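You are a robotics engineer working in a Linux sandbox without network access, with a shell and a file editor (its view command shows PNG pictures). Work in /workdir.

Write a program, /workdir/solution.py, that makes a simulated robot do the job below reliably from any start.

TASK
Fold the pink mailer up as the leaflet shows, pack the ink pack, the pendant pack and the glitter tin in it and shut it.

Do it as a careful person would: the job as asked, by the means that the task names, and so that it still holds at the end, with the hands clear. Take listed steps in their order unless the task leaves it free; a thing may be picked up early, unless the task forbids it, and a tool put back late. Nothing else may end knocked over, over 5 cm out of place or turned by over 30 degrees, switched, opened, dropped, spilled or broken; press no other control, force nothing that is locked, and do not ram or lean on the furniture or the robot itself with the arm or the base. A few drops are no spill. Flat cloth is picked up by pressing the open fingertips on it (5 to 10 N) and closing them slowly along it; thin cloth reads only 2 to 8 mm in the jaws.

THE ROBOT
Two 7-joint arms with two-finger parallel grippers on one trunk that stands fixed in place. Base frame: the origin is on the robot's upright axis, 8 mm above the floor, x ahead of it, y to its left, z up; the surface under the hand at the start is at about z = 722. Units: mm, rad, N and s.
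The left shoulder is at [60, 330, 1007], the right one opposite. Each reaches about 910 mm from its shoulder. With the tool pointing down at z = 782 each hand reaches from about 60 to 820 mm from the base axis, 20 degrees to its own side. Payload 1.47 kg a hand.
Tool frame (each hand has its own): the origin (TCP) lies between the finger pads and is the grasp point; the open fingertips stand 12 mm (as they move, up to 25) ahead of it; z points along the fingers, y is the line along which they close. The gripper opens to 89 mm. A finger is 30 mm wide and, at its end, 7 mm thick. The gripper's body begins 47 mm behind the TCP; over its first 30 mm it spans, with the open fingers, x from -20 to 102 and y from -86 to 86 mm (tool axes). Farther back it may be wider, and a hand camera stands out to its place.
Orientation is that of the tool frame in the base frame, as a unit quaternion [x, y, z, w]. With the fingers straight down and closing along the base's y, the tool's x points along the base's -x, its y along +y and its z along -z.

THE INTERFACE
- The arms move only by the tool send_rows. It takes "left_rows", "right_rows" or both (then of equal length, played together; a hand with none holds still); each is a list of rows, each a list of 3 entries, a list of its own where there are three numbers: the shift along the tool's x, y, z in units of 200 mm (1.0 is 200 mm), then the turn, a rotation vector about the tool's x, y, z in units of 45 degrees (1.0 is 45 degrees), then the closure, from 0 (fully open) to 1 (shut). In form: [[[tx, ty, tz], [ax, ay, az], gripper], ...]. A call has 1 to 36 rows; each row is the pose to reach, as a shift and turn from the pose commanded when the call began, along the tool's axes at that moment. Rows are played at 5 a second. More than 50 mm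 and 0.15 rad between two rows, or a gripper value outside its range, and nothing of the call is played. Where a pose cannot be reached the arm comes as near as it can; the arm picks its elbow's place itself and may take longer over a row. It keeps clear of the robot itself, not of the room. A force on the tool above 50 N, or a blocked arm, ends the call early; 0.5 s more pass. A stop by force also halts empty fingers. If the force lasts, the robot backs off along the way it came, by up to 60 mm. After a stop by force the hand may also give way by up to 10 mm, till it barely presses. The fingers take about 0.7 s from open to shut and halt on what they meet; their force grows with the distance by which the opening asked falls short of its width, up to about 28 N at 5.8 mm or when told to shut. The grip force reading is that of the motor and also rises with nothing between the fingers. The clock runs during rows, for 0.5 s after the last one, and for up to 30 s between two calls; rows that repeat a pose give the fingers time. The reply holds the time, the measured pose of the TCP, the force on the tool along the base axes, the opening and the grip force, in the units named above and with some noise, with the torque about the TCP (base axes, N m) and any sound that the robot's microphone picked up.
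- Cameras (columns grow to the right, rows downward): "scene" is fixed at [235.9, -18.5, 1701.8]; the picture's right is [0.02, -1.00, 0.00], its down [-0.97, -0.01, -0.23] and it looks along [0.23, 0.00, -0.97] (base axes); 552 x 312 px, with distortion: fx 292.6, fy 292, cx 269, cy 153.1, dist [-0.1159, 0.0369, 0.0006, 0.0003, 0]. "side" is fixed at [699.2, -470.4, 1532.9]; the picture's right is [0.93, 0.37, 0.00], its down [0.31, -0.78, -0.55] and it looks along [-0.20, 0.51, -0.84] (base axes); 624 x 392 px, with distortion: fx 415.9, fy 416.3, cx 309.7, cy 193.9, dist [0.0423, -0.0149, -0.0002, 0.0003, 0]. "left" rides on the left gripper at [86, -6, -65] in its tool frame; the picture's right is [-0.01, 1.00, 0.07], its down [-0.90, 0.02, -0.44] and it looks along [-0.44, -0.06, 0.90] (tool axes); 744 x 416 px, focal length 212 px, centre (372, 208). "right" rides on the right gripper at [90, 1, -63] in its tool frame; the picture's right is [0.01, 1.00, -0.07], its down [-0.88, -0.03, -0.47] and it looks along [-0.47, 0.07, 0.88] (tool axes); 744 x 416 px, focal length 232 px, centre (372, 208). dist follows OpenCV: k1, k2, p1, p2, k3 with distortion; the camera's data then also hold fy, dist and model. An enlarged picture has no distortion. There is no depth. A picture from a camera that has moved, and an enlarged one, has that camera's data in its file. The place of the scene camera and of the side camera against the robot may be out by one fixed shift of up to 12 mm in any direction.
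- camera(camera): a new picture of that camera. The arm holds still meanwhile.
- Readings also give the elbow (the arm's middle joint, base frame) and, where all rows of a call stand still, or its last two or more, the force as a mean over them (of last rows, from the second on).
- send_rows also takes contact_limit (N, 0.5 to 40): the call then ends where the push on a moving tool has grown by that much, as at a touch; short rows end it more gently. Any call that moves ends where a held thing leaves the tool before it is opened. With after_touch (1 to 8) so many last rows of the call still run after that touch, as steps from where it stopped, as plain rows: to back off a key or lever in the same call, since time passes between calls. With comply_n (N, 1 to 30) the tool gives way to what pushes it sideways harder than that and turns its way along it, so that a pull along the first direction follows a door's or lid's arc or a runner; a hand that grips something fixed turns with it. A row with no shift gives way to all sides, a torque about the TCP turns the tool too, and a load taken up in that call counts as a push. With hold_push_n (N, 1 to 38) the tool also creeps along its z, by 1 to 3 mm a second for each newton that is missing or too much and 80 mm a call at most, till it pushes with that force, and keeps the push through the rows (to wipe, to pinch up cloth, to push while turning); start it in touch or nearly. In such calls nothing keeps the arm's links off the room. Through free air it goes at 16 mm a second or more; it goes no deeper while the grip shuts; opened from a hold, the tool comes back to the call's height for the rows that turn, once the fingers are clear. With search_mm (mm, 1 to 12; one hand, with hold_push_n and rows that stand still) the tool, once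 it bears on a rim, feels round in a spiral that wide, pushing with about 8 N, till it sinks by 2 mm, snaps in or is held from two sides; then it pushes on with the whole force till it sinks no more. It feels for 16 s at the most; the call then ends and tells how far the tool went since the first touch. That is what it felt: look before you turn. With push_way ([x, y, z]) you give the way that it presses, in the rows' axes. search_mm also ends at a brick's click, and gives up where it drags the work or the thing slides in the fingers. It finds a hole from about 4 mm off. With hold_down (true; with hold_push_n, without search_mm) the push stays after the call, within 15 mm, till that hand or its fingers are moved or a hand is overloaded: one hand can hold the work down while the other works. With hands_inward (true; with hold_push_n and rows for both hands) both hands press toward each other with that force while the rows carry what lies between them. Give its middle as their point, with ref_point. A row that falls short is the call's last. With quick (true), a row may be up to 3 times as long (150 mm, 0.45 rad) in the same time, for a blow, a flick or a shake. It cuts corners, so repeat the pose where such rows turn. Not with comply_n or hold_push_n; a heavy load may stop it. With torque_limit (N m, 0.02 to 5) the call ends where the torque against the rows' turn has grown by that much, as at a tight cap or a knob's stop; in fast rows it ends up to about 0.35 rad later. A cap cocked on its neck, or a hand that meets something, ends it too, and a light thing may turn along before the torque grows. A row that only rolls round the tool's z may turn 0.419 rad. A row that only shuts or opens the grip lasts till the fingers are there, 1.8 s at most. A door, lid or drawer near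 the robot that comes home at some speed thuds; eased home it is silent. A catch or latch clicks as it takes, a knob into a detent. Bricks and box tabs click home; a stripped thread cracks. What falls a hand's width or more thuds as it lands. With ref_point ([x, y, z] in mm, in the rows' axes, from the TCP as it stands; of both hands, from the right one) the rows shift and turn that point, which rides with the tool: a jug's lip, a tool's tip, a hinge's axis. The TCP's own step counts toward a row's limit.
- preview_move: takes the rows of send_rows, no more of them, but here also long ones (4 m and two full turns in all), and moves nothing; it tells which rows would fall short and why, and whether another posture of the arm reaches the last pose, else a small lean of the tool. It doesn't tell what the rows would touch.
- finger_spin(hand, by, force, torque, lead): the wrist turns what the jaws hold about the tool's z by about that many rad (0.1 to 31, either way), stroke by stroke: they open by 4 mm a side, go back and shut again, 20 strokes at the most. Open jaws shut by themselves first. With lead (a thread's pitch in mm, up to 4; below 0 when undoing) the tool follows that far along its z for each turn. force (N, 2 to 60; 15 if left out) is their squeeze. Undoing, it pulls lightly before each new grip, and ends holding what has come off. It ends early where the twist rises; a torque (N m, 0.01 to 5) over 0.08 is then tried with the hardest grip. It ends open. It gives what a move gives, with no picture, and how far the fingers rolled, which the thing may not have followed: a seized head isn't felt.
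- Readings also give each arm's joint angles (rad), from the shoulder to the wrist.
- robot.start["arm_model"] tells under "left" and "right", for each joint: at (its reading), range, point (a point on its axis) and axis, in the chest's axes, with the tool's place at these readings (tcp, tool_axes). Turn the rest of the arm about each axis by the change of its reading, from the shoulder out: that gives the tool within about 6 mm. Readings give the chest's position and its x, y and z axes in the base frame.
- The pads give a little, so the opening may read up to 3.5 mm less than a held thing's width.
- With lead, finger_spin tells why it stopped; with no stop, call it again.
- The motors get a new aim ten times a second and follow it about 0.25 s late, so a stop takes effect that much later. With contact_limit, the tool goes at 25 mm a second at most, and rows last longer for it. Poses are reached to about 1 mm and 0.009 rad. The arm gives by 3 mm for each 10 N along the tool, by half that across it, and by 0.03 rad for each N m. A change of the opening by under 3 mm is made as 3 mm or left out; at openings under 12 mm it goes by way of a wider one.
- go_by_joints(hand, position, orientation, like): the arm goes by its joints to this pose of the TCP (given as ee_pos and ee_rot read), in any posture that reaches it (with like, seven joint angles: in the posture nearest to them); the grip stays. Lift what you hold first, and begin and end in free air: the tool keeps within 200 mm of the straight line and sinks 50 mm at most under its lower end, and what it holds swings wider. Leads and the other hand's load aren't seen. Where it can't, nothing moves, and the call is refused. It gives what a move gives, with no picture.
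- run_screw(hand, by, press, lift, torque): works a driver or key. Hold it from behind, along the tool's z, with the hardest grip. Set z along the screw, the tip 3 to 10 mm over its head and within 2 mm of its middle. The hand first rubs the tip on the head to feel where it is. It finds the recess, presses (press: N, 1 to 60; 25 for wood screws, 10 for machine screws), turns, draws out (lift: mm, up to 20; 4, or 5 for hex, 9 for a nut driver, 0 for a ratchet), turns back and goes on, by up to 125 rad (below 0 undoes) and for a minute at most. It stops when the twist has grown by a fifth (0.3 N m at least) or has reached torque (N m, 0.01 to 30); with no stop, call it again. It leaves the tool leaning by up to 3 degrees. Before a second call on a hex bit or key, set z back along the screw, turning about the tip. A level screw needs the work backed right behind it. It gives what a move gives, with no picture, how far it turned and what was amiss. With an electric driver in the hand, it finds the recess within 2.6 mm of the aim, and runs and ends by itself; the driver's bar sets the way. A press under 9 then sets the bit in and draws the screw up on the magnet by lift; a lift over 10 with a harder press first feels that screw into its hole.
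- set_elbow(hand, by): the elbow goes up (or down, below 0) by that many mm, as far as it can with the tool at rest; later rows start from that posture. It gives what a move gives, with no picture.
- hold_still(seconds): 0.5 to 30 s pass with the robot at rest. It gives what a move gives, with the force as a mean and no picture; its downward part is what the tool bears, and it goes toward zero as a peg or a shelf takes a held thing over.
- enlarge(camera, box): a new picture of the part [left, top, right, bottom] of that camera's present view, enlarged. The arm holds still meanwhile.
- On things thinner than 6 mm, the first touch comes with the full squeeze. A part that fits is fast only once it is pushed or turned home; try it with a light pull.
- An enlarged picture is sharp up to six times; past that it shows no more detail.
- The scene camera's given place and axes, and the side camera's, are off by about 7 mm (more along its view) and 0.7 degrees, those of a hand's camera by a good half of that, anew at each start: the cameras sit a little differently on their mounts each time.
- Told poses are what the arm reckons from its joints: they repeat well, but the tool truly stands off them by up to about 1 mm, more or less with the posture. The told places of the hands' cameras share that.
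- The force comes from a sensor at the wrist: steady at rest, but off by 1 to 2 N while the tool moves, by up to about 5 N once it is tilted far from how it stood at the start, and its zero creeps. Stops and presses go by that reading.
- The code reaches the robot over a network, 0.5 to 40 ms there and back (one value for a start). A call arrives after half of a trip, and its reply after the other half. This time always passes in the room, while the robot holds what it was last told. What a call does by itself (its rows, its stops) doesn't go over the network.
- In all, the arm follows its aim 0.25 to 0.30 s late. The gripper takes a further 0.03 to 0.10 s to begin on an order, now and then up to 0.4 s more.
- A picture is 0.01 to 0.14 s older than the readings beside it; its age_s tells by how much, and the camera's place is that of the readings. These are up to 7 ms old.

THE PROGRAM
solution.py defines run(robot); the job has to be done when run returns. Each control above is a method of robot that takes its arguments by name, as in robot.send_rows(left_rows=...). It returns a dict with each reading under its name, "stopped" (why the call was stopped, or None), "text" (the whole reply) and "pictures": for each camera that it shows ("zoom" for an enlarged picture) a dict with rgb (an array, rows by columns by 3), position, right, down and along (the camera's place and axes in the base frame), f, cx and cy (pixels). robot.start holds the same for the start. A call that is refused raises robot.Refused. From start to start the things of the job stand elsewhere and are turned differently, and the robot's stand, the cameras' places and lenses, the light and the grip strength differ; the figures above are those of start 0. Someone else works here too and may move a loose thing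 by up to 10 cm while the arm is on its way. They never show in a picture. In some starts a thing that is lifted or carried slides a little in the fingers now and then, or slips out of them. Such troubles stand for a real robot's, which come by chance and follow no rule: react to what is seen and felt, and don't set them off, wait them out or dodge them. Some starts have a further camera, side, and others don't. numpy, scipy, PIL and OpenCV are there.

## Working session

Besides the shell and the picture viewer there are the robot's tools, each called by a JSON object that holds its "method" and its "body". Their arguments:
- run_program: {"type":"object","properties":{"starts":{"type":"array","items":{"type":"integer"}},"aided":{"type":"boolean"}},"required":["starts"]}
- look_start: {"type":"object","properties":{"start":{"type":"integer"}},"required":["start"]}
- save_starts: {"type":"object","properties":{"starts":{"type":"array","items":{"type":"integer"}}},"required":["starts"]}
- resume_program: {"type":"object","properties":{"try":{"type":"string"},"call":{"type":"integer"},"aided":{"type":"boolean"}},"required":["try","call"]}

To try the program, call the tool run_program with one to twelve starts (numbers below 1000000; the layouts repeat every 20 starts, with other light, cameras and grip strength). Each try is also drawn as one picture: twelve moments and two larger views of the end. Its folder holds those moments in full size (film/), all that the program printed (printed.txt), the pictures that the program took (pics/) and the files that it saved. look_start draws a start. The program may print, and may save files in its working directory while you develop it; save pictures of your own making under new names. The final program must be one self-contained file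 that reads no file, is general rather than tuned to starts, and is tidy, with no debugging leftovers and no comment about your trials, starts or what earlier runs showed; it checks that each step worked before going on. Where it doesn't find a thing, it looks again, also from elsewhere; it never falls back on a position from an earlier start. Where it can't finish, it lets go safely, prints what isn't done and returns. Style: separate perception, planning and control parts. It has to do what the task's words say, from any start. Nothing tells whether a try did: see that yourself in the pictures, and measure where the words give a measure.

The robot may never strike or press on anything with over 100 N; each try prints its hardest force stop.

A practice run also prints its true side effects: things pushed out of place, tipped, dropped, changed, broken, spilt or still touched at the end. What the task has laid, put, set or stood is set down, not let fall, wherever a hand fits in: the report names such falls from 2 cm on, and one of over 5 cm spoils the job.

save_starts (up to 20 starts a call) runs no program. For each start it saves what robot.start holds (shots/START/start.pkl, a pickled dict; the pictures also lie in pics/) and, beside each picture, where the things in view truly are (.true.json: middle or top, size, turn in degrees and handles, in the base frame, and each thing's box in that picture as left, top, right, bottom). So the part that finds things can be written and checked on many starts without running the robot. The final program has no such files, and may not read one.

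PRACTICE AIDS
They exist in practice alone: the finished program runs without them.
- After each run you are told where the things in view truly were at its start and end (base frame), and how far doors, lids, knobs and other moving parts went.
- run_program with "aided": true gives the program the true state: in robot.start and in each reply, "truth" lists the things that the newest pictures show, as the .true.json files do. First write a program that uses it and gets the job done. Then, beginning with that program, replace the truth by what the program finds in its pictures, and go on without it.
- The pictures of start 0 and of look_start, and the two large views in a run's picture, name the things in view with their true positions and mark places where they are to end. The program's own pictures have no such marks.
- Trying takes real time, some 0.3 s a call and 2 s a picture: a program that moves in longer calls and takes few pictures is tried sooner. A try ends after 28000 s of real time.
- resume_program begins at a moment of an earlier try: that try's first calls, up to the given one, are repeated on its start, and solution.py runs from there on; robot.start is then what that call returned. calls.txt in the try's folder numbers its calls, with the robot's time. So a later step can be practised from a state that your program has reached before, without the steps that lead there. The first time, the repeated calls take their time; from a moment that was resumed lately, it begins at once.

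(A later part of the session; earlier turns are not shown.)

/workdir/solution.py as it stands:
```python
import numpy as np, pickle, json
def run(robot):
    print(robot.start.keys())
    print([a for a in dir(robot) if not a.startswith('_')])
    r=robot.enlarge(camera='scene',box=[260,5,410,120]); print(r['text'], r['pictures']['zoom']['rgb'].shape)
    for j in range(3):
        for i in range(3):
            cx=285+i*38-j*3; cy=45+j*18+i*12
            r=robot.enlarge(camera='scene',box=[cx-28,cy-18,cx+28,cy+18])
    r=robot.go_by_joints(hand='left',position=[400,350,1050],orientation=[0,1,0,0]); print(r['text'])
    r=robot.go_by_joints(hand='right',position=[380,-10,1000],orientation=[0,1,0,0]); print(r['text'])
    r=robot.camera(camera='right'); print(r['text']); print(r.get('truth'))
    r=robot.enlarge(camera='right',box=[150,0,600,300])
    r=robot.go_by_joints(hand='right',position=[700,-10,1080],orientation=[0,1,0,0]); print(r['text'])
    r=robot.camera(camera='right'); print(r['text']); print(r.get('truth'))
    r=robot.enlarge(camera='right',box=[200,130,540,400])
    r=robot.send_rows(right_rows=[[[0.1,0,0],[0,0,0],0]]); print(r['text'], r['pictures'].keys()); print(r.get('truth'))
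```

{"method": "run_program", "body": {"starts": [1], "aided": true}}

```text
start 1: the program crashed; ended at 4 s after 15 calls; force stops 0; side effects: none; picture: runs/002_start1/film.png
truly, at the start (base frame, mm): pink mailer middle [401.0, -6.0, 729.0], turned -96.0 degrees; ink pack middle [584.0, -274.0, 737.0], turned 99.0 degrees; pink mailer inside top [405.0, -6.0, 731.0], turned -96.0 degrees; pendant pack middle [732.0, 191.0, 736.0], turned 12.0 degrees; glitter tin middle [573.0, 238.0, 736.0], turned -98.0 degrees; pink mailer right back ear middle [489.0, -159.0, 729.0], turned to 0.0 degrees (shut 90.0, open 0.0); pink mailer right outer wall middle [385.0, -153.0, 729.0], turned to 0.0 degrees (shut 90.0, open 0.0); pink mailer right wall top middle [381.0, -190.0, 729.0], turned to 0.0 degrees (shut 90.0, open 0.0); pink mailer right inner wall middle [377.0, -226.0, 729.0], turned to 0.0 degrees (shut 90.0, open 0.0); pink mailer left wall top middle [420.0, 178.0, 729.0], turned to 0.0 degrees (shut 90.0, open 0.0); pink mailer left outer wall middle [417.0, 141.0, 729.0], turned to 0.0 degrees (shut 90.0, open 0.0); pink mailer left inner wall middle [424.0, 214.0, 729.0], turned to 0.0 degrees (shut 90.0, open 0.0); pink mailer left back ear middle [520.0, 124.0, 729.0], turned to 0.0 degrees (shut 90.0, open 0.0); pink mailer back wall middle [506.0, -17.0, 729.0], turned to -0.0 degrees (shut 90.0, open 0.0); pink mailer right front ear middle [282.0, -136.0, 729.0], turned to -0.0 degrees (shut 90.0, open 0.0); pink mailer right lid wing middle [597.0, -156.0, 729.0], turned to 0.0 degrees (shut 90.0, open 0.0)
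truly, at the end (base frame, mm): pink mailer middle [401.0, -6.0, 729.0], turned -96.0 degrees; ink pack middle [584.0, -274.0, 737.0], turned 99.0 degrees; pink mailer inside top [405.0, -6.0, 731.0], turned -96.0 degrees; pendant pack middle [732.0, 191.0, 736.0], turned 12.0 degrees; glitter tin middle [573.0, 238.0, 736.0], turned -98.0 degrees; pink mailer front wall middle [296.0, 5.0, 729.0], turned to 0.0 degrees (shut 90.0, open 0.0); pink mailer back wall middle [506.0, -17.0, 729.0], turned to -0.0 degrees (shut 90.0, open 0.0); pink mailer right outer wall middle [385.0, -153.0, 729.0], turned to 0.0 degrees (shut 90.0, open 0.0); pink mailer left outer wall middle [417.0, 141.0, 729.0], turned to 0.0 degrees (shut 90.0, open 0.0); pink mailer right front ear middle [282.0, -136.0, 729.0], turned to -0.0 degrees (shut 90.0, open 0.0); pink mailer left front ear middle [312.0, 147.0, 729.0], turned to -0.0 degrees (shut 90.0, open 0.0); pink mailer right wall top middle [381.0, -190.0, 729.0], turned to 0.0 degrees (shut 90.0, open 0.0); pink mailer right back ear middle [489.0, -159.0, 729.0], turned to 0.0 degrees (shut 90.0, open 0.0); pink mailer left wall top middle [420.0, 178.0, 729.0], turned to 0.0 degrees (shut 90.0, open 0.0); pink mailer left back ear middle [520.0, 124.0, 729.0], turned to 0.0 degrees (shut 90.0, open 0.0); pink mailer right inner wall middle [377.0, -226.0, 729.0], turned to 0.0 degrees (shut 90.0, open 0.0)
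truly, parts that move: pink mailer right back ear turns from 90 (shut) to 0 (open) degrees: 0 at the start, 0 to 0 on the way, 0 at the end; pink mailer right outer wall turns from 90 (shut) to 0 (open) degrees: 0 at the start, 0 to 0 on the way, 0 at the end; pink mailer right wall top turns from 90 (shut) to 0 (open) degrees: 0 at the start, 0 to 0 on the way, 0 at the end; pink mailer right inner wall turns from 90 (shut) to 0 (open) degrees: 0 at the start, 0 to 0 on the way, 0 at the end; pink mailer left wall top turns from 90 (shut) to 0 (open) degrees: 0 at the start, 0 to 0 on the way, 0 at the end; pink mailer left outer wall turns from 90 (shut) to 0 (open) degrees: 0 at the start, 0 to 0 on the way, 0 at the end; pink mailer left inner wall turns from 90 (shut) to 0 (open) degrees: 0 at the start, 0 to 0 on the way, 0 at the end; pink mailer left back ear turns from 90 (shut) to 0 (open) degrees: 0 at the start, 0 to 0 on the way, 0 at the end
er wall', 'centre': [385.0, -153.0, 729.0], 'moves': 'turns', 'axis': [-0.99, 0.11, 0.0], 'pivot': [389.0, -119.0, 729.0], 'now': 0.0, 'shut_open': [90.0, 0.0]}, {'name': 'pink mailer left outer wall', 'centre': [417.0, 141.0, 729.0], 'moves': 'turns', 'axis': [0.99, -0.11, 0.0], 'pivot': [413.0, 107.0, 729.0], 'now': 0.0, 'shut_open': [90.0, 0.0]}, {'name': 'pink mailer right front ear', 'centre': [282.0, -136.0, 729.0], 'handles': [[283.0, -164.0, 729.0]], 'moves': 'turns', 'axis': [-0.99, 0.11, 0.0], 'pivot': [283.0, -104.0, 729.0], 'now': -0.0, 'shut_open': [90.0, 0.0]}, {'name': 'pink mailer left front ear', 'centre': [312.0, 147.0, 729.0], 'handles': [[319.0, 173.0, 729.0]], 'moves': 'turns', 'axis': [0.99, -0.11, 0.0], 'pivot': [307.0, 115.0, 729.0], 'now': -0.0, 'shut_open': [90.0, 0.0]}, {'name': 'pink mailer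 right wall top', 'centre': [381.0, -190.0, 729.0], 'moves': 'turns', 'axis': [-0.99, 0.11, 0.0], 'pivot': [381.0, -186.0, 729.0], 'now': 0.0, 'shut_open': [90.0, 0.0]}, {'name': 'pink mailer right back ear', 'centre': [489.0, -159.0, 729.0], 'handles': [[482.0, -185.0, 729.0]], 'moves': 'turns', 'axis': [-0.99, 0.11, 0.0], 'pivot': [495.0, -127.0, 729.0], 'now': 0.0, 'shut_open': [90.0, 0.0]}, {'name': 'pink mailer left wall top', 'centre': [420.0, 178.0, 729.0], 'moves': 'turns', 'axis': [0.99, -0.11, 0.0], 'pivot': [420.0, 174.0, 729.0], 'now': 0.0, 'shut_open': [90.0, 0.0]}, {'name': 'pink mailer left back ear', 'centre': [520.0, 124.0, 729.0], 'handles': [[519.0, 152.0, 729.0]], 'moves': 'turns', 'axis': [0.99, -0.11, 0.0], 'pivot': [518.0, 92.0, 729.0], 'now': 0.0, 'shut_open': [90.0, 0.0]}, {'name': 'pink mailer right inner wall', 'centre': [377.0, -226.0, 729.0], 'handles': [[374.0, -252.0, 729.0]], 'moves': 'turns', 'axis': [-0.99, 0.11, 0.0], 'pivot': [381.0, -193.0, 729.0], 'now': 0.0, 'shut_open': [90.0, 0.0]}]
Traceback (most recent call last):
  File "solution.py", line 14, in run
    r=robot.go_by_joints(hand='right',position=[700,-10,1080],orientation=[0,1,0,0]); print(r['text'])
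Refused: it found no way there; nothing moved
```

```bash
cd /workdir; ls runs runs/002_start1 runs/002_start1/pics; cat runs/002_start1/calls.txt; cut -c1-400 runs/002_start1/printed.txt | head -70
```

```text
runs:
002_start1

runs/002_start1:
calls.txt
film
film.png
pics
printed.txt
solution.py

runs/002_start1/pics:
000_left.json
000_left.png
000_right.json
000_right.png
000_scene.json
000_scene.png
000_side.json
000_side.png
001_zoom.json
001_zoom.png
002_zoom.json
002_zoom.png
003_zoom.json
003_zoom.png
004_zoom.json
004_zoom.png
005_zoom.json
005_zoom.png
006_zoom.json
006_zoom.png
007_zoom.json
007_zoom.png
008_zoom.json
008_zoom.png
009_zoom.json
009_zoom.png
010_zoom.json
010_zoom.png
013_right.json
013_right.png
014_zoom.json
014_zoom.png
1 0.0 s enlarge
2 0.1 s enlarge
3 0.1 s enlarge
4 0.1 s enlarge
5 0.1 s enlarge
6 0.1 s enlarge
7 0.1 s enlarge
8 0.2 s enlarge
9 0.2 s enlarge
10 0.2 s enlarge
11 2.1 s go_by_joints
12 3.8 s go_by_joints
13 3.8 s camera
14 3.9 s enlarge
dict_keys(['stopped', 'text', 'time_s', 'left_ee_pos', 'left_ee_rot', 'left_wrist_force', 'left_torque', 'left_finger_gap', 'left_grip_force', 'left_joint angles', 'left_elbow', 'right_ee_pos', 'right_ee_rot', 'right_wrist_force', 'right_torque', 'right_finger_gap', 'right_grip_force', 'right_joint angles', 'right_elbow', 'chest position', 'chest axes', 'truth', 'pictures', 'arm_model'])
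['Refused', 'start']
2.38 times; it has an f, cx and cy of its own (315, 552, 3)
time_s: 2.1
left_ee_pos: [400.1, 348.7, 1049.7]
left_ee_rot: [-0.002, 1.0, 0.0, 0.002]
left_wrist_force: [0.0, -0.1, 0.0]
left_torque: [0.02, 0.02, -0.01]
left_finger_gap: 88.9
left_grip_force: 0.0
left_joint angles: [0.752, -0.611, -0.609, 2.239, -0.337, 1.428, -2.855]
left_elbow: [-16.2, 443.0, 1272.2]
right_ee_pos: [438.8, -146.4, 1036.3]
right_ee_rot: [0.0, 1.0, 0.0, 0.0]
right_wrist_force: [-0.1, 0.1, 0.0]
right_torque: [-0.01, -0.02, -0.01]
right_finger_gap: 88.9
right_grip_force: 0.0
right_joint angles: [1.15, -0.246, -0.627, 2.047, -0.148, 1.299, -2.562]
right_elbow: [76.2, -369.8, 1302.0]
chest position: [-0.1, -0.2, 1007.0]
chest axes: [[1.0, 0.0, 0.0], [0.0, 1.0, 0.0], [0.0, 0.0, 1.0]]
time_s: 3.8
left_ee_pos: [400.4, 348.3, 1049.6]
left_ee_rot: [-0.002, 1.0, -0.001, 0.002]
left_wrist_force: [0.1, 0.1, -0.3]
left_torque: [-0.01, 0.03, 0.0]
left_finger_gap: 88.9
left_grip_force: 0.0
left_joint angles: [0.754, -0.609, -0.609, 2.239, -0.337, 1.426, -2.855]
left_elbow: [-16.1, 442.0, 1272.1]
right_ee_pos: [381.4, -11.5, 1000.3]
right_ee_rot: [0.0, 1.0, 0.0, 0.0]
right_wrist_force: [0.2, 0.1, 0.0]
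right_torque: [-0.01, 0.03, 0.0]
right_finger_gap: 88.9
right_grip_force: 0.0
right_joint angles: [1.251, -0.086, -0.456, 2.03, -0.04, 1.19, -2.328]
right_elbow: [89.1, -316.8, 1303.0]
chest position: [-0.1, -0.2, 1007.0]
chest axes: [[1.0, 0.0, 0.0], [0.0, 1.0, 0.0], [0.0, 0.0, 1.0]]
taken
[{'name': 'pink mailer', 'centre': [401.0, -6.0, 729.0], 'size': [226.0, 143.0, 3.0], 'yaw': -96.0, 'tilt': 0, 'foot_top_z': [728.0, 731.0]}, {'name': 'ink pack', 'centre': [584.0, -274.0, 737.0], 'size': [79.0, 48.0, 17.0], 'yaw': 99.0, 'tilt': 0, 'foot_top_z': [728.0, 745.0]}, {'name': 'pink mailer inside', 'top': [405.0, -6.0, 731.0], 'size': [182.0, 116.0], 'yaw': -96.0}, {'name': 'pendant pac
Traceback (most recent call last):
  File "solution.py", line 14, in run
    r=robot.go_by_joints(hand='right',position=[700,-10,1080],orientation=[0,1,0,0]); print(r['text'])
Refused: it found no way there; nothing moved
```

```bash
cd /workdir; python3 -c "
import cv2,numpy as np
ims=[cv2.imread(f'runs/002_start1/pics/{i:03d}_zoom.png') for i in range(2,11)]
print([i.shape for i in ims])
ims=[cv2.resize(i,(552,340)) for i in ims]
cv2.imwrite('v/a.png',np.vstack([np.hstack(ims[i*3:i*3+3]) for i in range(3)]))
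"
```

```text
[(315, 552, 3), (315, 552, 3), (315, 552, 3), (315, 552, 3), (315, 552, 3), (315, 552, 3), (315, 552, 3), (315, 552, 3), (315, 552, 3)]
```

View /workdir/v/a.png

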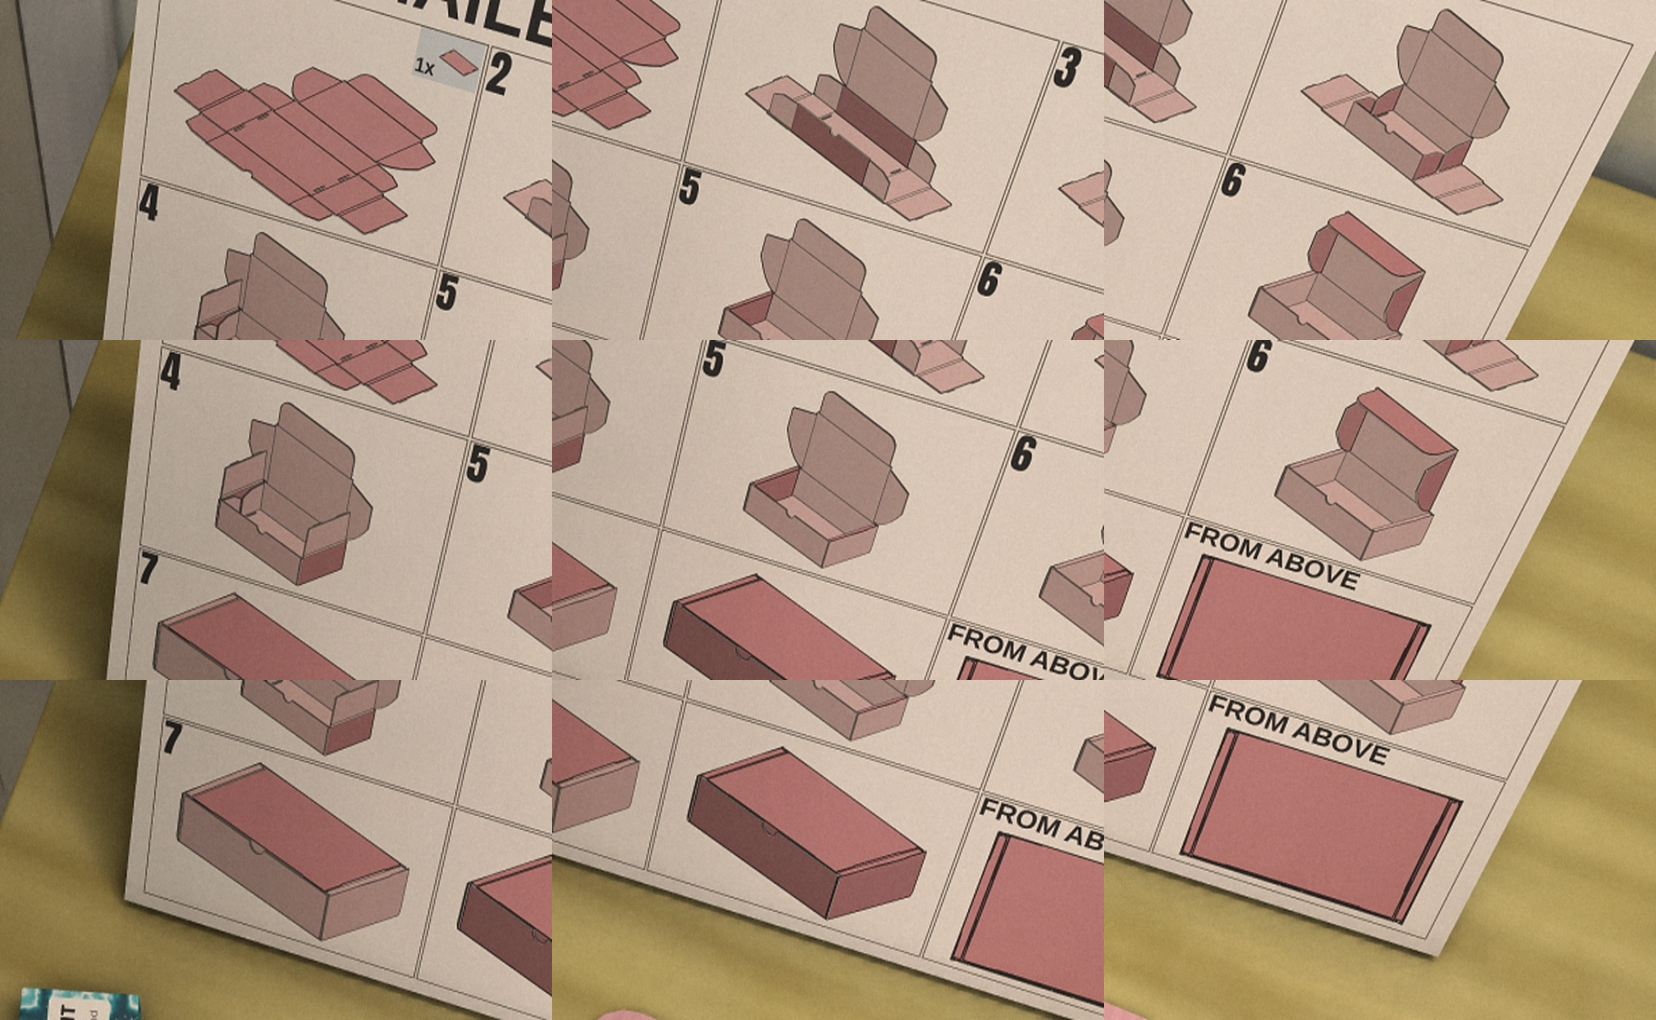

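View /workdir/runs/002_start1/pics/014_zoom.png

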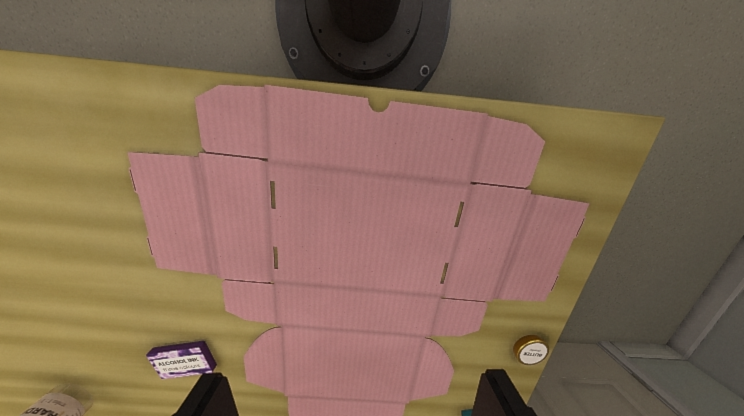

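View /workdir/runs/002_start1/film.png

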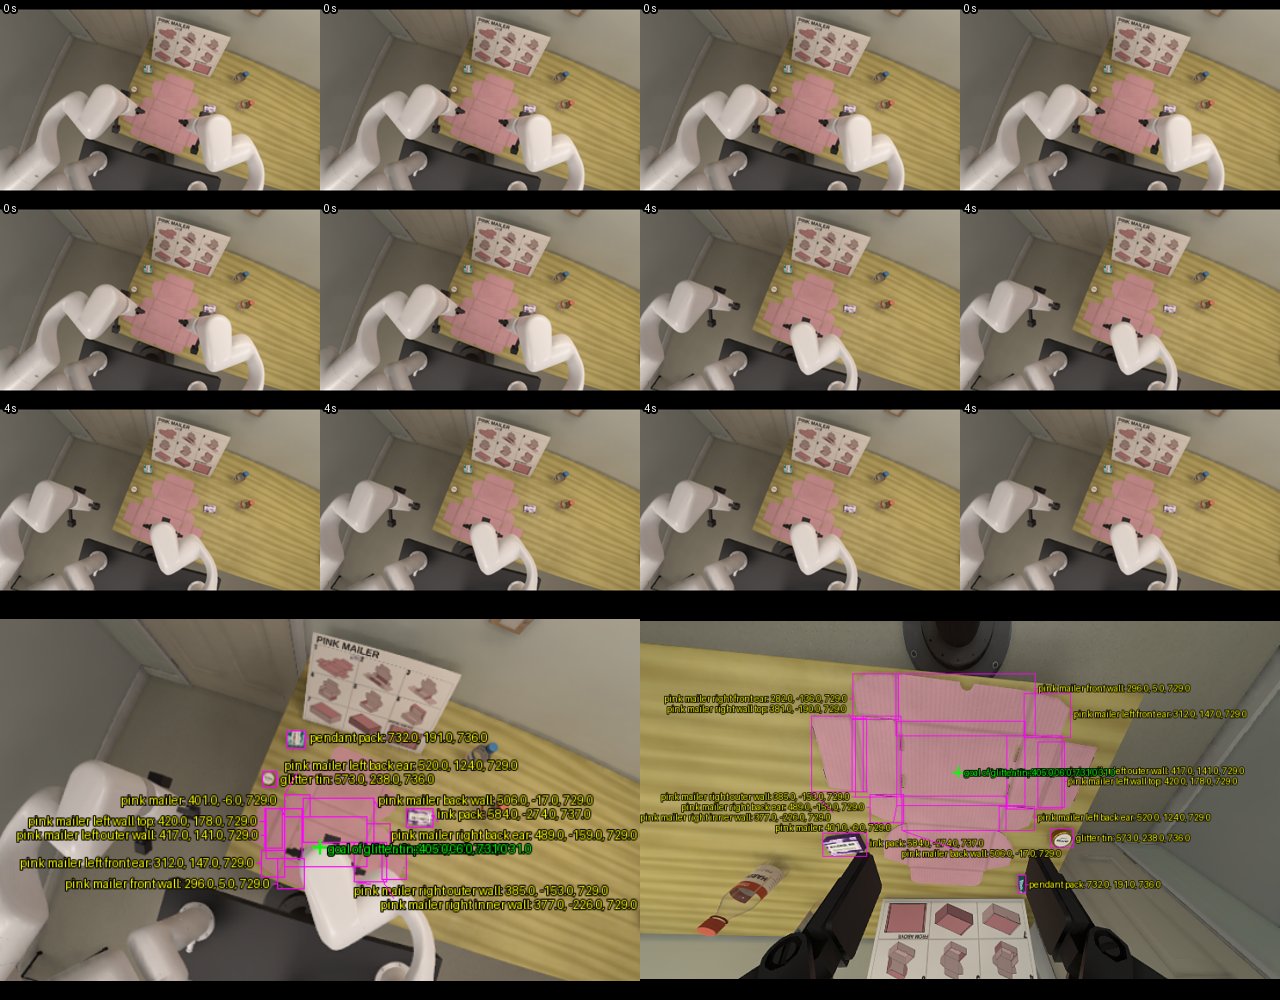

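```bash
cd /workdir; mkdir -p dev
cat > dev/xlib.py <<'E'
import numpy as np, json, pickle
from scipy.spatial.transform import Rotation as Rot
A=lambda *a: np.array(a,float)
rad=np.radians
def rot(axis,deg): 
    axis=np.array(axis,float); return Rot.from_rotvec(axis/np.linalg.norm(axis)*rad(deg)).as_matrix()
def frame(z,x):
    z=np.array(z,float); z/=np.linalg.norm(z); x=np.array(x,float); x=x-z*(x@z); x/=np.linalg.norm(x)
    return np.c_[x,np.cross(z,x),z]
LOG=open('log.txt','w')
def log(*a): print(*a,file=LOG,flush=True)
np.set_printoptions(precision=1,suppress=True,linewidth=200)
class X:
    def __init__(s,robot):
        s.r=robot; s.last=robot.start; s.cmd={}; s.g={}; s.n=0
        s.O=np.zeros(3); s.B=np.eye(3); s.T={}
        for h in('left','right'):
            s.sync(h); s.g[h]=float(np.clip(1-s.last[h+'_finger_gap']/89,0,1))
            if s.g[h]>.93: s.g[h]=1.
        s.tr(robot.start)
    def tr(s,r):
        for t in r.get('truth') or []: s.T[t['name'].replace('pink mailer ','')]=t
    def setbox(s):
        t=s.T['pink mailer']; s.O=A(*t['centre'][:2],t['foot_top_z'][0]); s.B=rot([0,0,1],t['yaw']+90)
    def meas(s,h): return A(*s.last[h+'_ee_pos']),Rot.from_quat(s.last[h+'_ee_rot']).as_matrix()
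    def sync(s,h): s.cmd[h]=s.meas(h)
    def W(s,p,R): return s.O+s.B@p, s.B@R
    def L(s,p,R): return s.B.T@(p-s.O), s.B.T@R
    def tip(s,h,cmd=False):
        p,R=s.L(*(s.cmd[h] if cmd else s.meas(h))); return p+R[:,2]*25,R
    def call(s,name,**k):
        r=getattr(s.r,name)(**k); s.n+=1
        if 'left_ee_pos' in r: s.last=r
        s.tr(r); return r
    def rep(s,h,tag=''):
        r=s.last; extra=[l for l in r['text'].split('\n') if not l.startswith(('time_s','left_','right_','chest'))]
        log(f"#{s.n} {tag} {h} tip",s.tip(h)[0],'err',s.tip(h)[0]-s.tip(h,1)[0],'F',s.B.T@A(*r[h+'_wrist_force']),'gap',r[h+'_finger_gap'],r['stopped'] or '',extra or '')
    def dense(s,h,wps,step,astep):
        p,R=s.cmd[h]; g=s.g[h]; out=[]
        for w in wps:
            R1=w[1] if len(w)>1 and w[1] is not None else s.B.T@R
            p1,R1=s.W(A(*w[0])-R1[:,2]*25,R1); g1=w[2] if len(w)>2 else g
            rv=Rot.from_matrix(R.T@R1).as_rotvec()
            t0,t1=p+R[:,2]*25,p1+R1[:,2]*25
            n=max(1,int(np.ceil(max(np.linalg.norm(p1-p)/step,np.linalg.norm(rv)/astep))))
            for i in range(1,n+1):
                Ri=R@Rot.from_rotvec(rv*i/n).as_matrix()
                out.append((t0+(t1-t0)*i/n-Ri[:,2]*25,Ri,g+(g1-g)*i/n))
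            p,R,g=p1,R1,g1
        return out
    def move(s,step=30,astep=.13,tag='',**k):
        D={h:s.dense(h,k.pop(h),step,astep) for h in('left','right') if h in k}
        n=max(map(len,D.values()))
        for h in D: D[h]+=[D[h][-1]]*(n-len(D[h]))
        for i in range(0,n,36):
            a={}
            for h,d in D.items():
                p0,R0=s.cmd[h]
                a[h+'_rows']=[[(R0.T@(p-p0)/200).tolist(),(Rot.from_matrix(R0.T@R).as_rotvec()/rad(45)).tolist(),float(g)] for p,R,g in d[i:i+36]]
            r=s.call('send_rows',**a,**k)
            for h,d in D.items():
                e=d[i:i+36][-1]; s.g[h]=e[2]
                if r['stopped'] or 'hold_push_n' in k or 'comply_n' in k: s.sync(h)
                else: s.cmd[h]=e[:2]
            if r['stopped']: break
        for h in D: s.rep(h,tag)
        return r
    def go(s,h,*wps,**k): return s.move(**{h:list(wps)},**k)
    def jump(s,h,tip,R,like=None):
        p,Rw=s.W(A(*tip)-R[:,2]*25,R)
        k={'like':like} if like is not None else {}
        s.call('go_by_joints',hand=h,position=p.tolist(),orientation=Rot.from_matrix(Rw).as_quat().tolist(),**k)
        s.cmd[h]=(p,Rw); s.rep(h,'jump'); log('   q',s.last[h+'_joint angles'])
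    def look(s,cam='scene',at=(40,0,30),size=330,tag=''):
        c=s.cams[cam]; d=s.O+s.B@A(*at)-A(*c['position']); z=d@A(*c['along'])
        x=c['cx']+c['f']*(d@A(*c['right']))/z; y=c['cy']+c['f']*(d@A(*c['down']))/z; w=c['f']*size/z
        r=s.call('enlarge',camera=cam,box=[int(max(0,x-w)),int(max(0,y-w*.6)),int(x+w),int(min(2*c['cy']-8,y+w*.6))])
        s.state(r,tag); return r
    def state(s,r,tag=''):
        t=s.T['pink mailer']
        log(f'#{s.n} LOOK {tag}',t['centre'],t['yaw'],t['tilt'],{t['name'][12:]:t['now'] for t in r.get('truth') or [] if 'now' in t})
E
cat > dev/mk.py <<'E'
import sys,json,glob,os
exp,start=sys.argv[1],sys.argv[2]
cams={c:json.load(open(f'/workdir/shots/{start}/pics/000_{c}.json')) for c in('scene','side')}
open('/workdir/solution.py','w').write(open('/workdir/dev/xlib.py').read()+f'\nX.cams={cams!r}\n'+open(exp).read())
E
cat > dev/e1.py <<'E'
def run(robot):
    x=X(robot); x.setbox()
    D=frame([0,0,-1],[-1,0,0])
    x.go('left',([0,350,300],D))
    Rv=rot([0,1,0],27)@D
    for u,v in((0,-110),(0,110),(220,0)):
        x.go('right',([u+35,v,130],Rv))
        x.state(x.call('enlarge',camera='right',box=[130,70,614,346]))
    x.go('right',([100,0,280],Rv))
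    x.state(x.call('enlarge',camera='right',box=[100,50,644,366]))
    # gripper pictures
    x.go('right',([0,-200,200],frame([0,1,-.5],[0,0,-1])@rot([0,0,1],0))) if 0 else None
    x.go('right',([0,-250,250],D))
    Rr=frame([-.45,.89,0],[-1,0,0])
    x.go('right',([0,-180,250],Rr))
    c=x.tip('right')[0]+Rr@A(90,0,-88)
    for g in(0,1):
      for yaw in(0,90):
        x.go('left',([c[0],c[1]+330,150],rot([0,0,1],-yaw)@D,g),([c[0],c[1]+330,150],None,g))
        x.call('hold_still',seconds=1); log(x.last['left_ee_pos'],x.last['left_ee_rot'],x.last['left_finger_gap'])
        x.call('enlarge',camera='right',box=[222,124,522,292])
E
python3 dev/mk.py dev/e1.py 1; python3 -c "import mujoco" ; python3 -c "import matplotlib"; python3 -c "import cv2,scipy;print(cv2.__version__,scipy.__version__)"; which gcc g++ cc
```

```text
4.12.0 1.16.1Traceback (most recent call last):
  File "<string>", line 1, in <module>
    import matplotlib
ModuleNotFoundError: No module named 'matplotlib'
which: no gcc in (/usr/local/sbin:/usr/local/bin:/usr/sbin:/usr/bin:/sbin:/bin)
which: no g++ in (/usr/local/sbin:/usr/local/bin:/usr/sbin:/usr/bin:/sbin:/bin)
which: no cc in (/usr/local/sbin:/usr/local/bin:/usr/sbin:/usr/bin:/sbin:/bin)
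```

{"method": "run_program", "body": {"starts": [1], "aided": true}}

```text
start 1: the program ran to its end; ended at 35 s after 23 calls; force stops 0; side effects: none; picture: runs/003_start1/film.png
truly, at the start (base frame, mm): pink mailer middle [401.0, -6.0, 729.0], turned -96.0 degrees; ink pack middle [584.0, -274.0, 737.0], turned 99.0 degrees; pink mailer inside top [405.0, -6.0, 731.0], turned -96.0 degrees; pendant pack middle [732.0, 191.0, 736.0], turned 12.0 degrees; glitter tin middle [573.0, 238.0, 736.0], turned -98.0 degrees; pink mailer right back ear middle [489.0, -159.0, 729.0], turned to 0.0 degrees (shut 90.0, open 0.0); pink mailer right outer wall middle [385.0, -153.0, 729.0], turned to 0.0 degrees (shut 90.0, open 0.0); pink mailer right wall top middle [381.0, -190.0, 729.0], turned to 0.0 degrees (shut 90.0, open 0.0); pink mailer right inner wall middle [377.0, -226.0, 729.0], turned to 0.0 degrees (shut 90.0, open 0.0); pink mailer left wall top middle [420.0, 178.0, 729.0], turned to 0.0 degrees (shut 90.0, open 0.0); pink mailer left outer wall middle [417.0, 141.0, 729.0], turned to 0.0 degrees (shut 90.0, open 0.0); pink mailer left inner wall middle [424.0, 214.0, 729.0], turned to 0.0 degrees (shut 90.0, open 0.0); pink mailer left back ear middle [520.0, 124.0, 729.0], turned to 0.0 degrees (shut 90.0, open 0.0); pink mailer back wall middle [506.0, -17.0, 729.0], turned to -0.0 degrees (shut 90.0, open 0.0); pink mailer right front ear middle [282.0, -136.0, 729.0], turned to -0.0 degrees (shut 90.0, open 0.0); pink mailer right lid wing middle [597.0, -156.0, 729.0], turned to 0.0 degrees (shut 90.0, open 0.0)
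truly, at the end (base frame, mm): pink mailer middle [401.0, -6.0, 729.0], turned -96.0 degrees; ink pack middle [584.0, -274.0, 737.0], turned 99.0 degrees; pink mailer inside top [405.0, -6.0, 731.0], turned -96.0 degrees; pendant pack middle [732.0, 191.0, 736.0], turned 12.0 degrees; glitter tin middle [573.0, 238.0, 736.0], turned -98.0 degrees; pink mailer left front ear middle [312.0, 147.0, 729.0], turned to -0.0 degrees (shut 90.0, open 0.0); pink mailer front wall middle [296.0, 5.0, 729.0], turned to 0.0 degrees (shut 90.0, open 0.0); pink mailer left outer wall middle [417.0, 141.0, 729.0], turned to 0.0 degrees (shut 90.0, open 0.0); pink mailer right front ear middle [282.0, -136.0, 729.0], turned to -0.0 degrees (shut 90.0, open 0.0); pink mailer left wall top middle [420.0, 178.0, 729.0], turned to 0.0 degrees (shut 90.0, open 0.0); pink mailer right outer wall middle [385.0, -153.0, 729.0], turned to 0.0 degrees (shut 90.0, open 0.0); pink mailer left inner wall middle [424.0, 214.0, 729.0], turned to 0.0 degrees (shut 90.0, open 0.0); pink mailer right wall top middle [381.0, -190.0, 729.0], turned to 0.0 degrees (shut 90.0, open 0.0); pink mailer right inner wall middle [377.0, -226.0, 729.0], turned to 0.0 degrees (shut 90.0, open 0.0); pink mailer left back ear middle [520.0, 124.0, 729.0], turned to 0.0 degrees (shut 90.0, open 0.0); pink mailer back wall middle [506.0, -17.0, 729.0], turned to -0.0 degrees (shut 90.0, open 0.0)
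truly, parts that move: pink mailer right back ear turns from 90 (shut) to 0 (open) degrees: 0 at the start, 0 to 0 on the way, 0 at the end; pink mailer right outer wall turns from 90 (shut) to 0 (open) degrees: 0 at the start, 0 to 0 on the way, 0 at the end; pink mailer right wall top turns from 90 (shut) to 0 (open) degrees: 0 at the start, 0 to 0 on the way, 0 at the end; pink mailer right inner wall turns from 90 (shut) to 0 (open) degrees: 0 at the start, 0 to 0 on the way, 0 at the end; pink mailer left wall top turns from 90 (shut) to 0 (open) degrees: 0 at the start, 0 to 0 on the way, 0 at the end; pink mailer left outer wall turns from 90 (shut) to 0 (open) degrees: 0 at the start, 0 to 0 on the way, 0 at the end; pink mailer left inner wall turns from 90 (shut) to 0 (open) degrees: 0 at the start, 0 to 0 on the way, 0 at the end; pink mailer left back ear turns from 90 (shut) to 0 (open) degrees: 0 at the start, 0 to 0 on the way, 0 at the end
```

View /workdir/v/a.png

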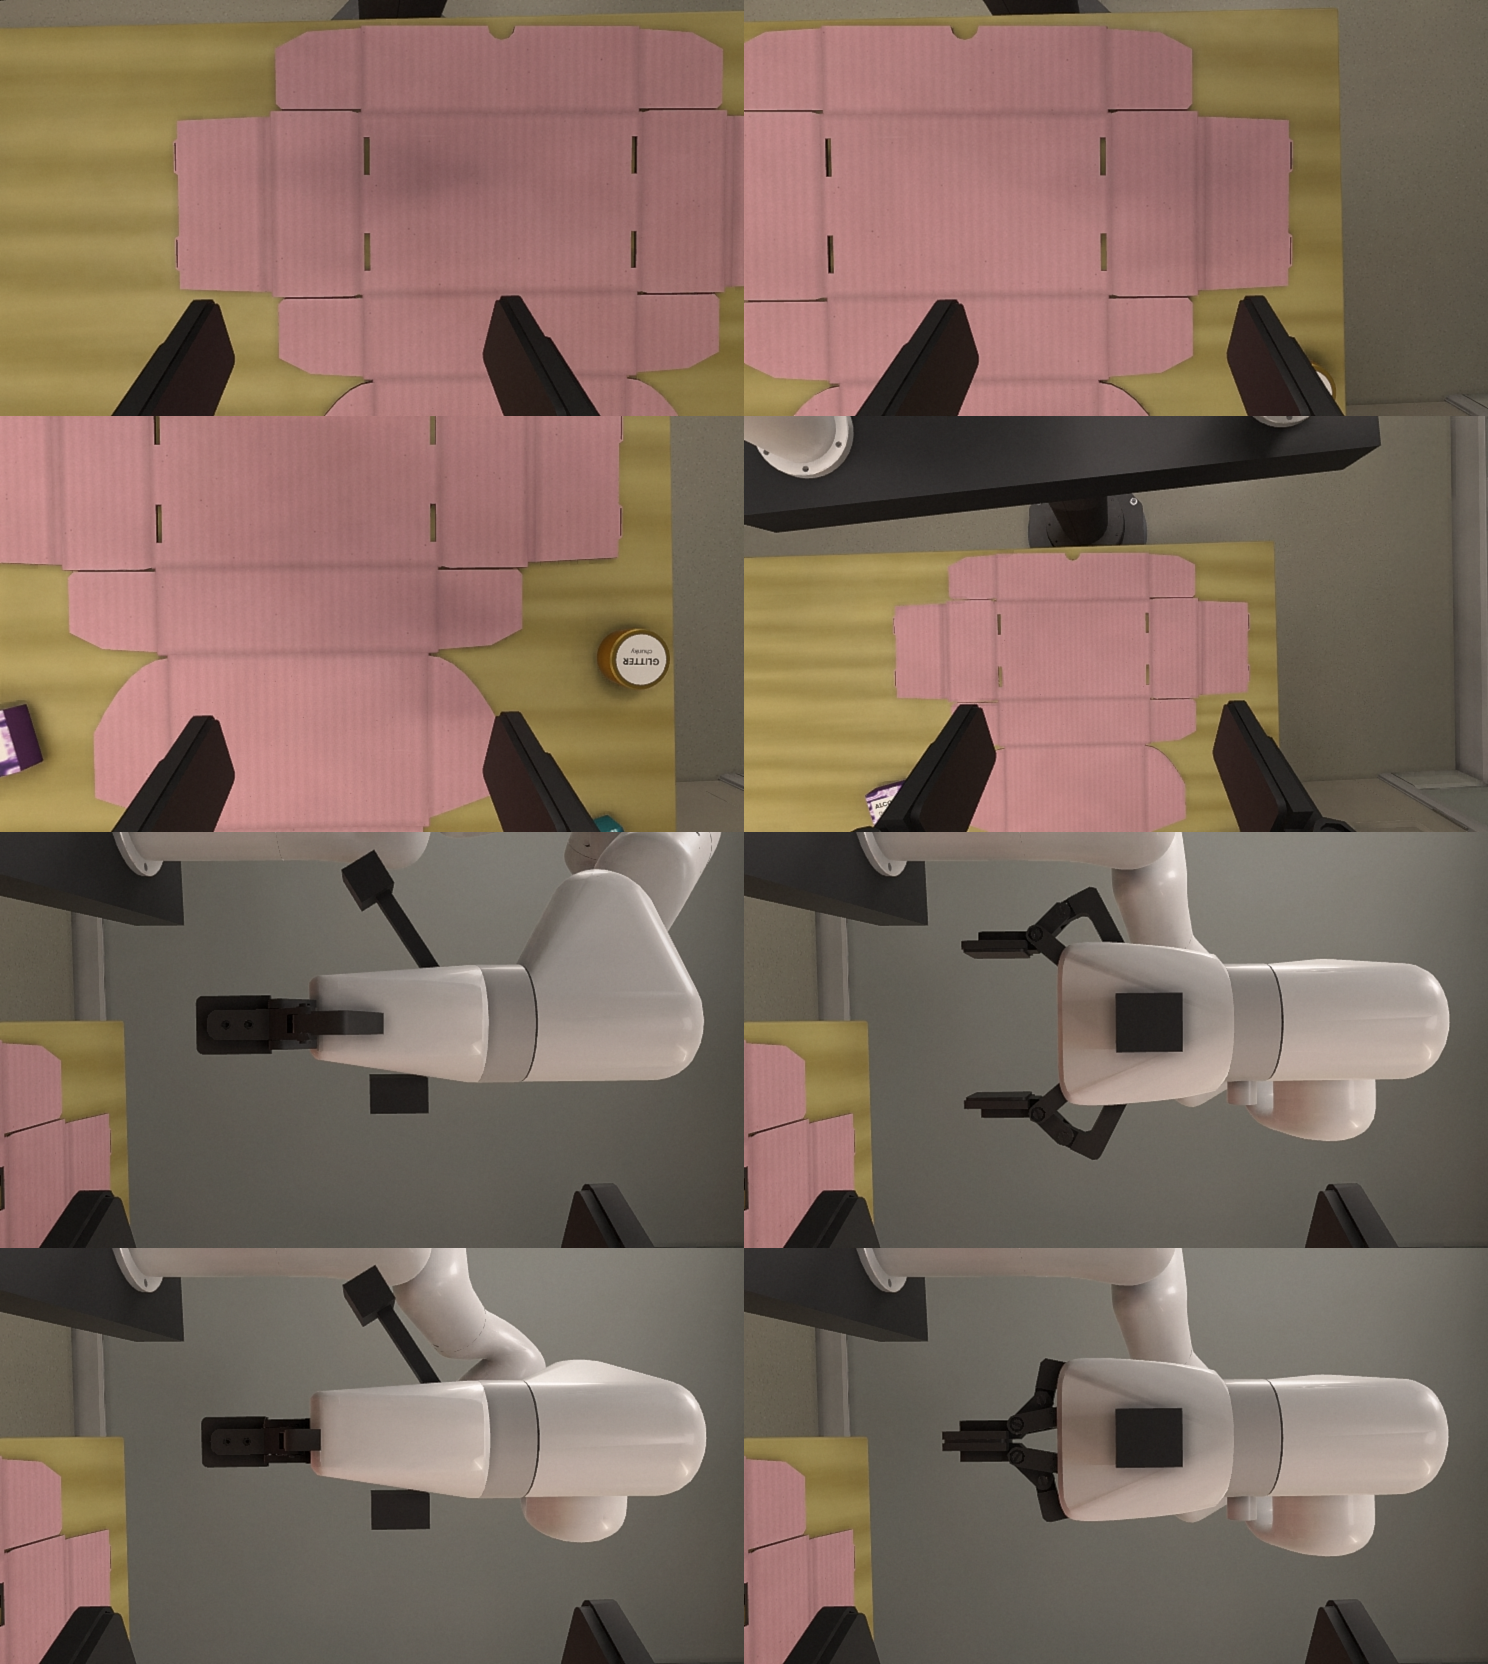

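```bash
cd /workdir; cat runs/003_start1/calls.txt | tr '\n' ';'; cat > dev/rect.py <<'E'
import cv2,json,numpy as np,sys
def proj(c,P):
    d=P-np.array(c['position']); z=d@c['along']
    return np.stack([c['cx']+c['f']*(d@c['right'])/z,c['cy']+c['f']*(d@c['down'])/z],-1)
def rect(f,O,e1,e2,r1,r2,s):
    c=json.load(open(f[:-3]+'json')); im=cv2.imread(f)
    a,b=np.meshgrid(np.arange(*r1,1/s),np.arange(*r2,1/s))
    q=proj(c,O+a[...,None]*e1+b[...,None]*e2).astype('f')-.5
    return cv2.remap(im,q[...,0],q[...,1],cv2.INTER_CUBIC)
def grid(im,r1,r2,s,d=20):
    o=im.copy()
    for a in range(-600,600,d):
        if r1[0]<=a<r1[1]: x=int((a-r1[0])*s); cv2.line(o,(x,0),(x,9999),(255,255,0),1); cv2.putText(im,str(a),(x+1,12),0,.4,(0,255,255))
        if r2[0]<=a<r2[1]: y=int((a-r2[0])*s); cv2.line(o,(0,y),(9999,y),(255,255,0),1); cv2.putText(im,str(a),(0,y-2),0,.4,(0,255,255))
    return cv2.addWeighted(im,.75,o,.25,0)
E
cat > /tmp/t.py <<'E'
import sys; sys.path.insert(0,'dev')
from rect import *
import glob
# hinge geometry averaged over all starts
acc={}
for s in range(20):
    d={}
    for f in glob.glob(f'shots/{s}/pics/*.true.json'):
        for t in json.load(open(f))['things']: d[t['name']]=t
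    m=d['pink mailer']; O=np.array(m['centre'])
    try:
        v=np.array(d['pink mailer left inner wall']['handles'][0])-d['pink mailer right inner wall']['handles'][0]; v/=np.linalg.norm(v)
    except KeyError: a=np.radians(m['yaw']); v=-np.array([np.cos(a),np.sin(a),0])
    u=np.array([v[1],-v[0],0])
    if s==1: O1,u1,v1=O,u,v
    for k,t in d.items():
        if 'pivot' in t:
            acc.setdefault(k,[]).append([[(np.array(p)-O)@u,(np.array(p)-O)@v] for p in [t['pivot'],t['centre']]+t.get('handles',[])])
for k in sorted(acc): print(k,len(acc[k]),np.round(np.mean(acc[k],0),1).tolist())
O1[2]=731
r1,r2=(-20,280),(-150,130)
a=grid(rect('runs/003_start1/pics/006_zoom.png',O1,v1,u1,r1,r2,3),r1,r2,3)
r1,r2=(-180,200),(60,340)
b=grid(rect('runs/003_start1/pics/008_zoom.png',O1,v1,u1,r1,r2,3),r1,r2,3)
cv2.imwrite('v/a.png',np.hstack([a,b[:,:700]]))
from scipy.spatial.transform import Rotation as R
ims=[]
for n,p,q,ax in((17,[263.4, 92.3, 902.3],[0.053, 0.999, -0.001, -0.001],0),(21,[263.1, 92.7, 902.6],[0.742, 0.67, 0.001, -0.001],1),(28,[262.9, 92.6, 902.4],[0.743, 0.67, 0.0, 0.001],1)):
    M=R.from_quat(q).as_matrix(); r1,r2=(-110,130),(-280,40)
    ims.append(grid(rect(f'runs/003_start1/pics/{n:03d}_zoom.png',np.array(p),M[:,ax],M[:,2],r1,r2,2.5),r1,r2,2.5))
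cv2.imwrite('v/b.png',np.hstack(ims))
E
python3 /tmp/t.py
```

```text
1 1.9 s send_rows;2 3.7 s send_rows;3 3.7 s enlarge;4 5.8 s send_rows;5 5.8 s enlarge;6 7.7 s send_rows;7 7.7 s enlarge;8 10.0 s send_rows;9 10.0 s enlarge;10 12.5 s send_rows;11 15.7 s send_rows;12 18.8 s send_rows;13 20.3 s hold_still;14 20.3 s enlarge;15 23.6 s send_rows;16 25.1 s hold_still;17 25.2 s enlarge;18 28.5 s send_rows;19 30.0 s hold_still;20 30.0 s enlarge;21 33.3 s send_rows;22 34.9 s hold_still;23 34.9 s enlarge;pink mailer back wall 13 [[71.4, -0.3], [105.4, -0.3]]
pink mailer front wall 8 [[-71.4, 0.1], [-105.1, -0.1]]
pink mailer left back ear 17 [[106.3, 109.8], [104.3, 142.2], [100.2, 169.4]]
pink mailer left front ear 14 [[-106.2, 109.8], [-104.0, 142.4], [-100.0, 169.4]]
pink mailer left inner wall 19 [[0.0, 187.9], [0.0, 221.5], [0.1, 247.4]]
pink mailer left lid wing 7 [[207.6, 102.3], [211.0, 127.6], [226.5, 153.1]]
pink mailer left outer wall 20 [[0.0, 113.3], [-0.0, 147.5]]
pink mailer left wall top 20 [[0.1, 181.4], [-0.1, 184.7]]
pink mailer lid 3 [[139.4, -0.1], [209.4, -0.2]]
pink mailer right back ear 19 [[106.2, -110.0], [104.1, -142.6], [100.1, -169.6]]
pink mailer right front ear 10 [[-106.3, -109.9], [-104.3, -142.5], [-100.2, -169.5]]
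pink mailer right inner wall 19 [[-0.1, -188.1], [-0.1, -221.7], [-0.0, -247.5]]
pink mailer right lid wing 10 [[207.7, -102.3], [211.0, -128.2], [226.3, -153.4]]
pink mailer right outer wall 20 [[-0.2, -113.4], [-0.2, -147.6]]
pink mailer right wall top 20 [[-0.1, -181.4], [-0.1, -184.9]]
pink mailer tuck flap 1 [[279.5, 0.0], [309.9, -0.2], [332.1, 0.3]]
```

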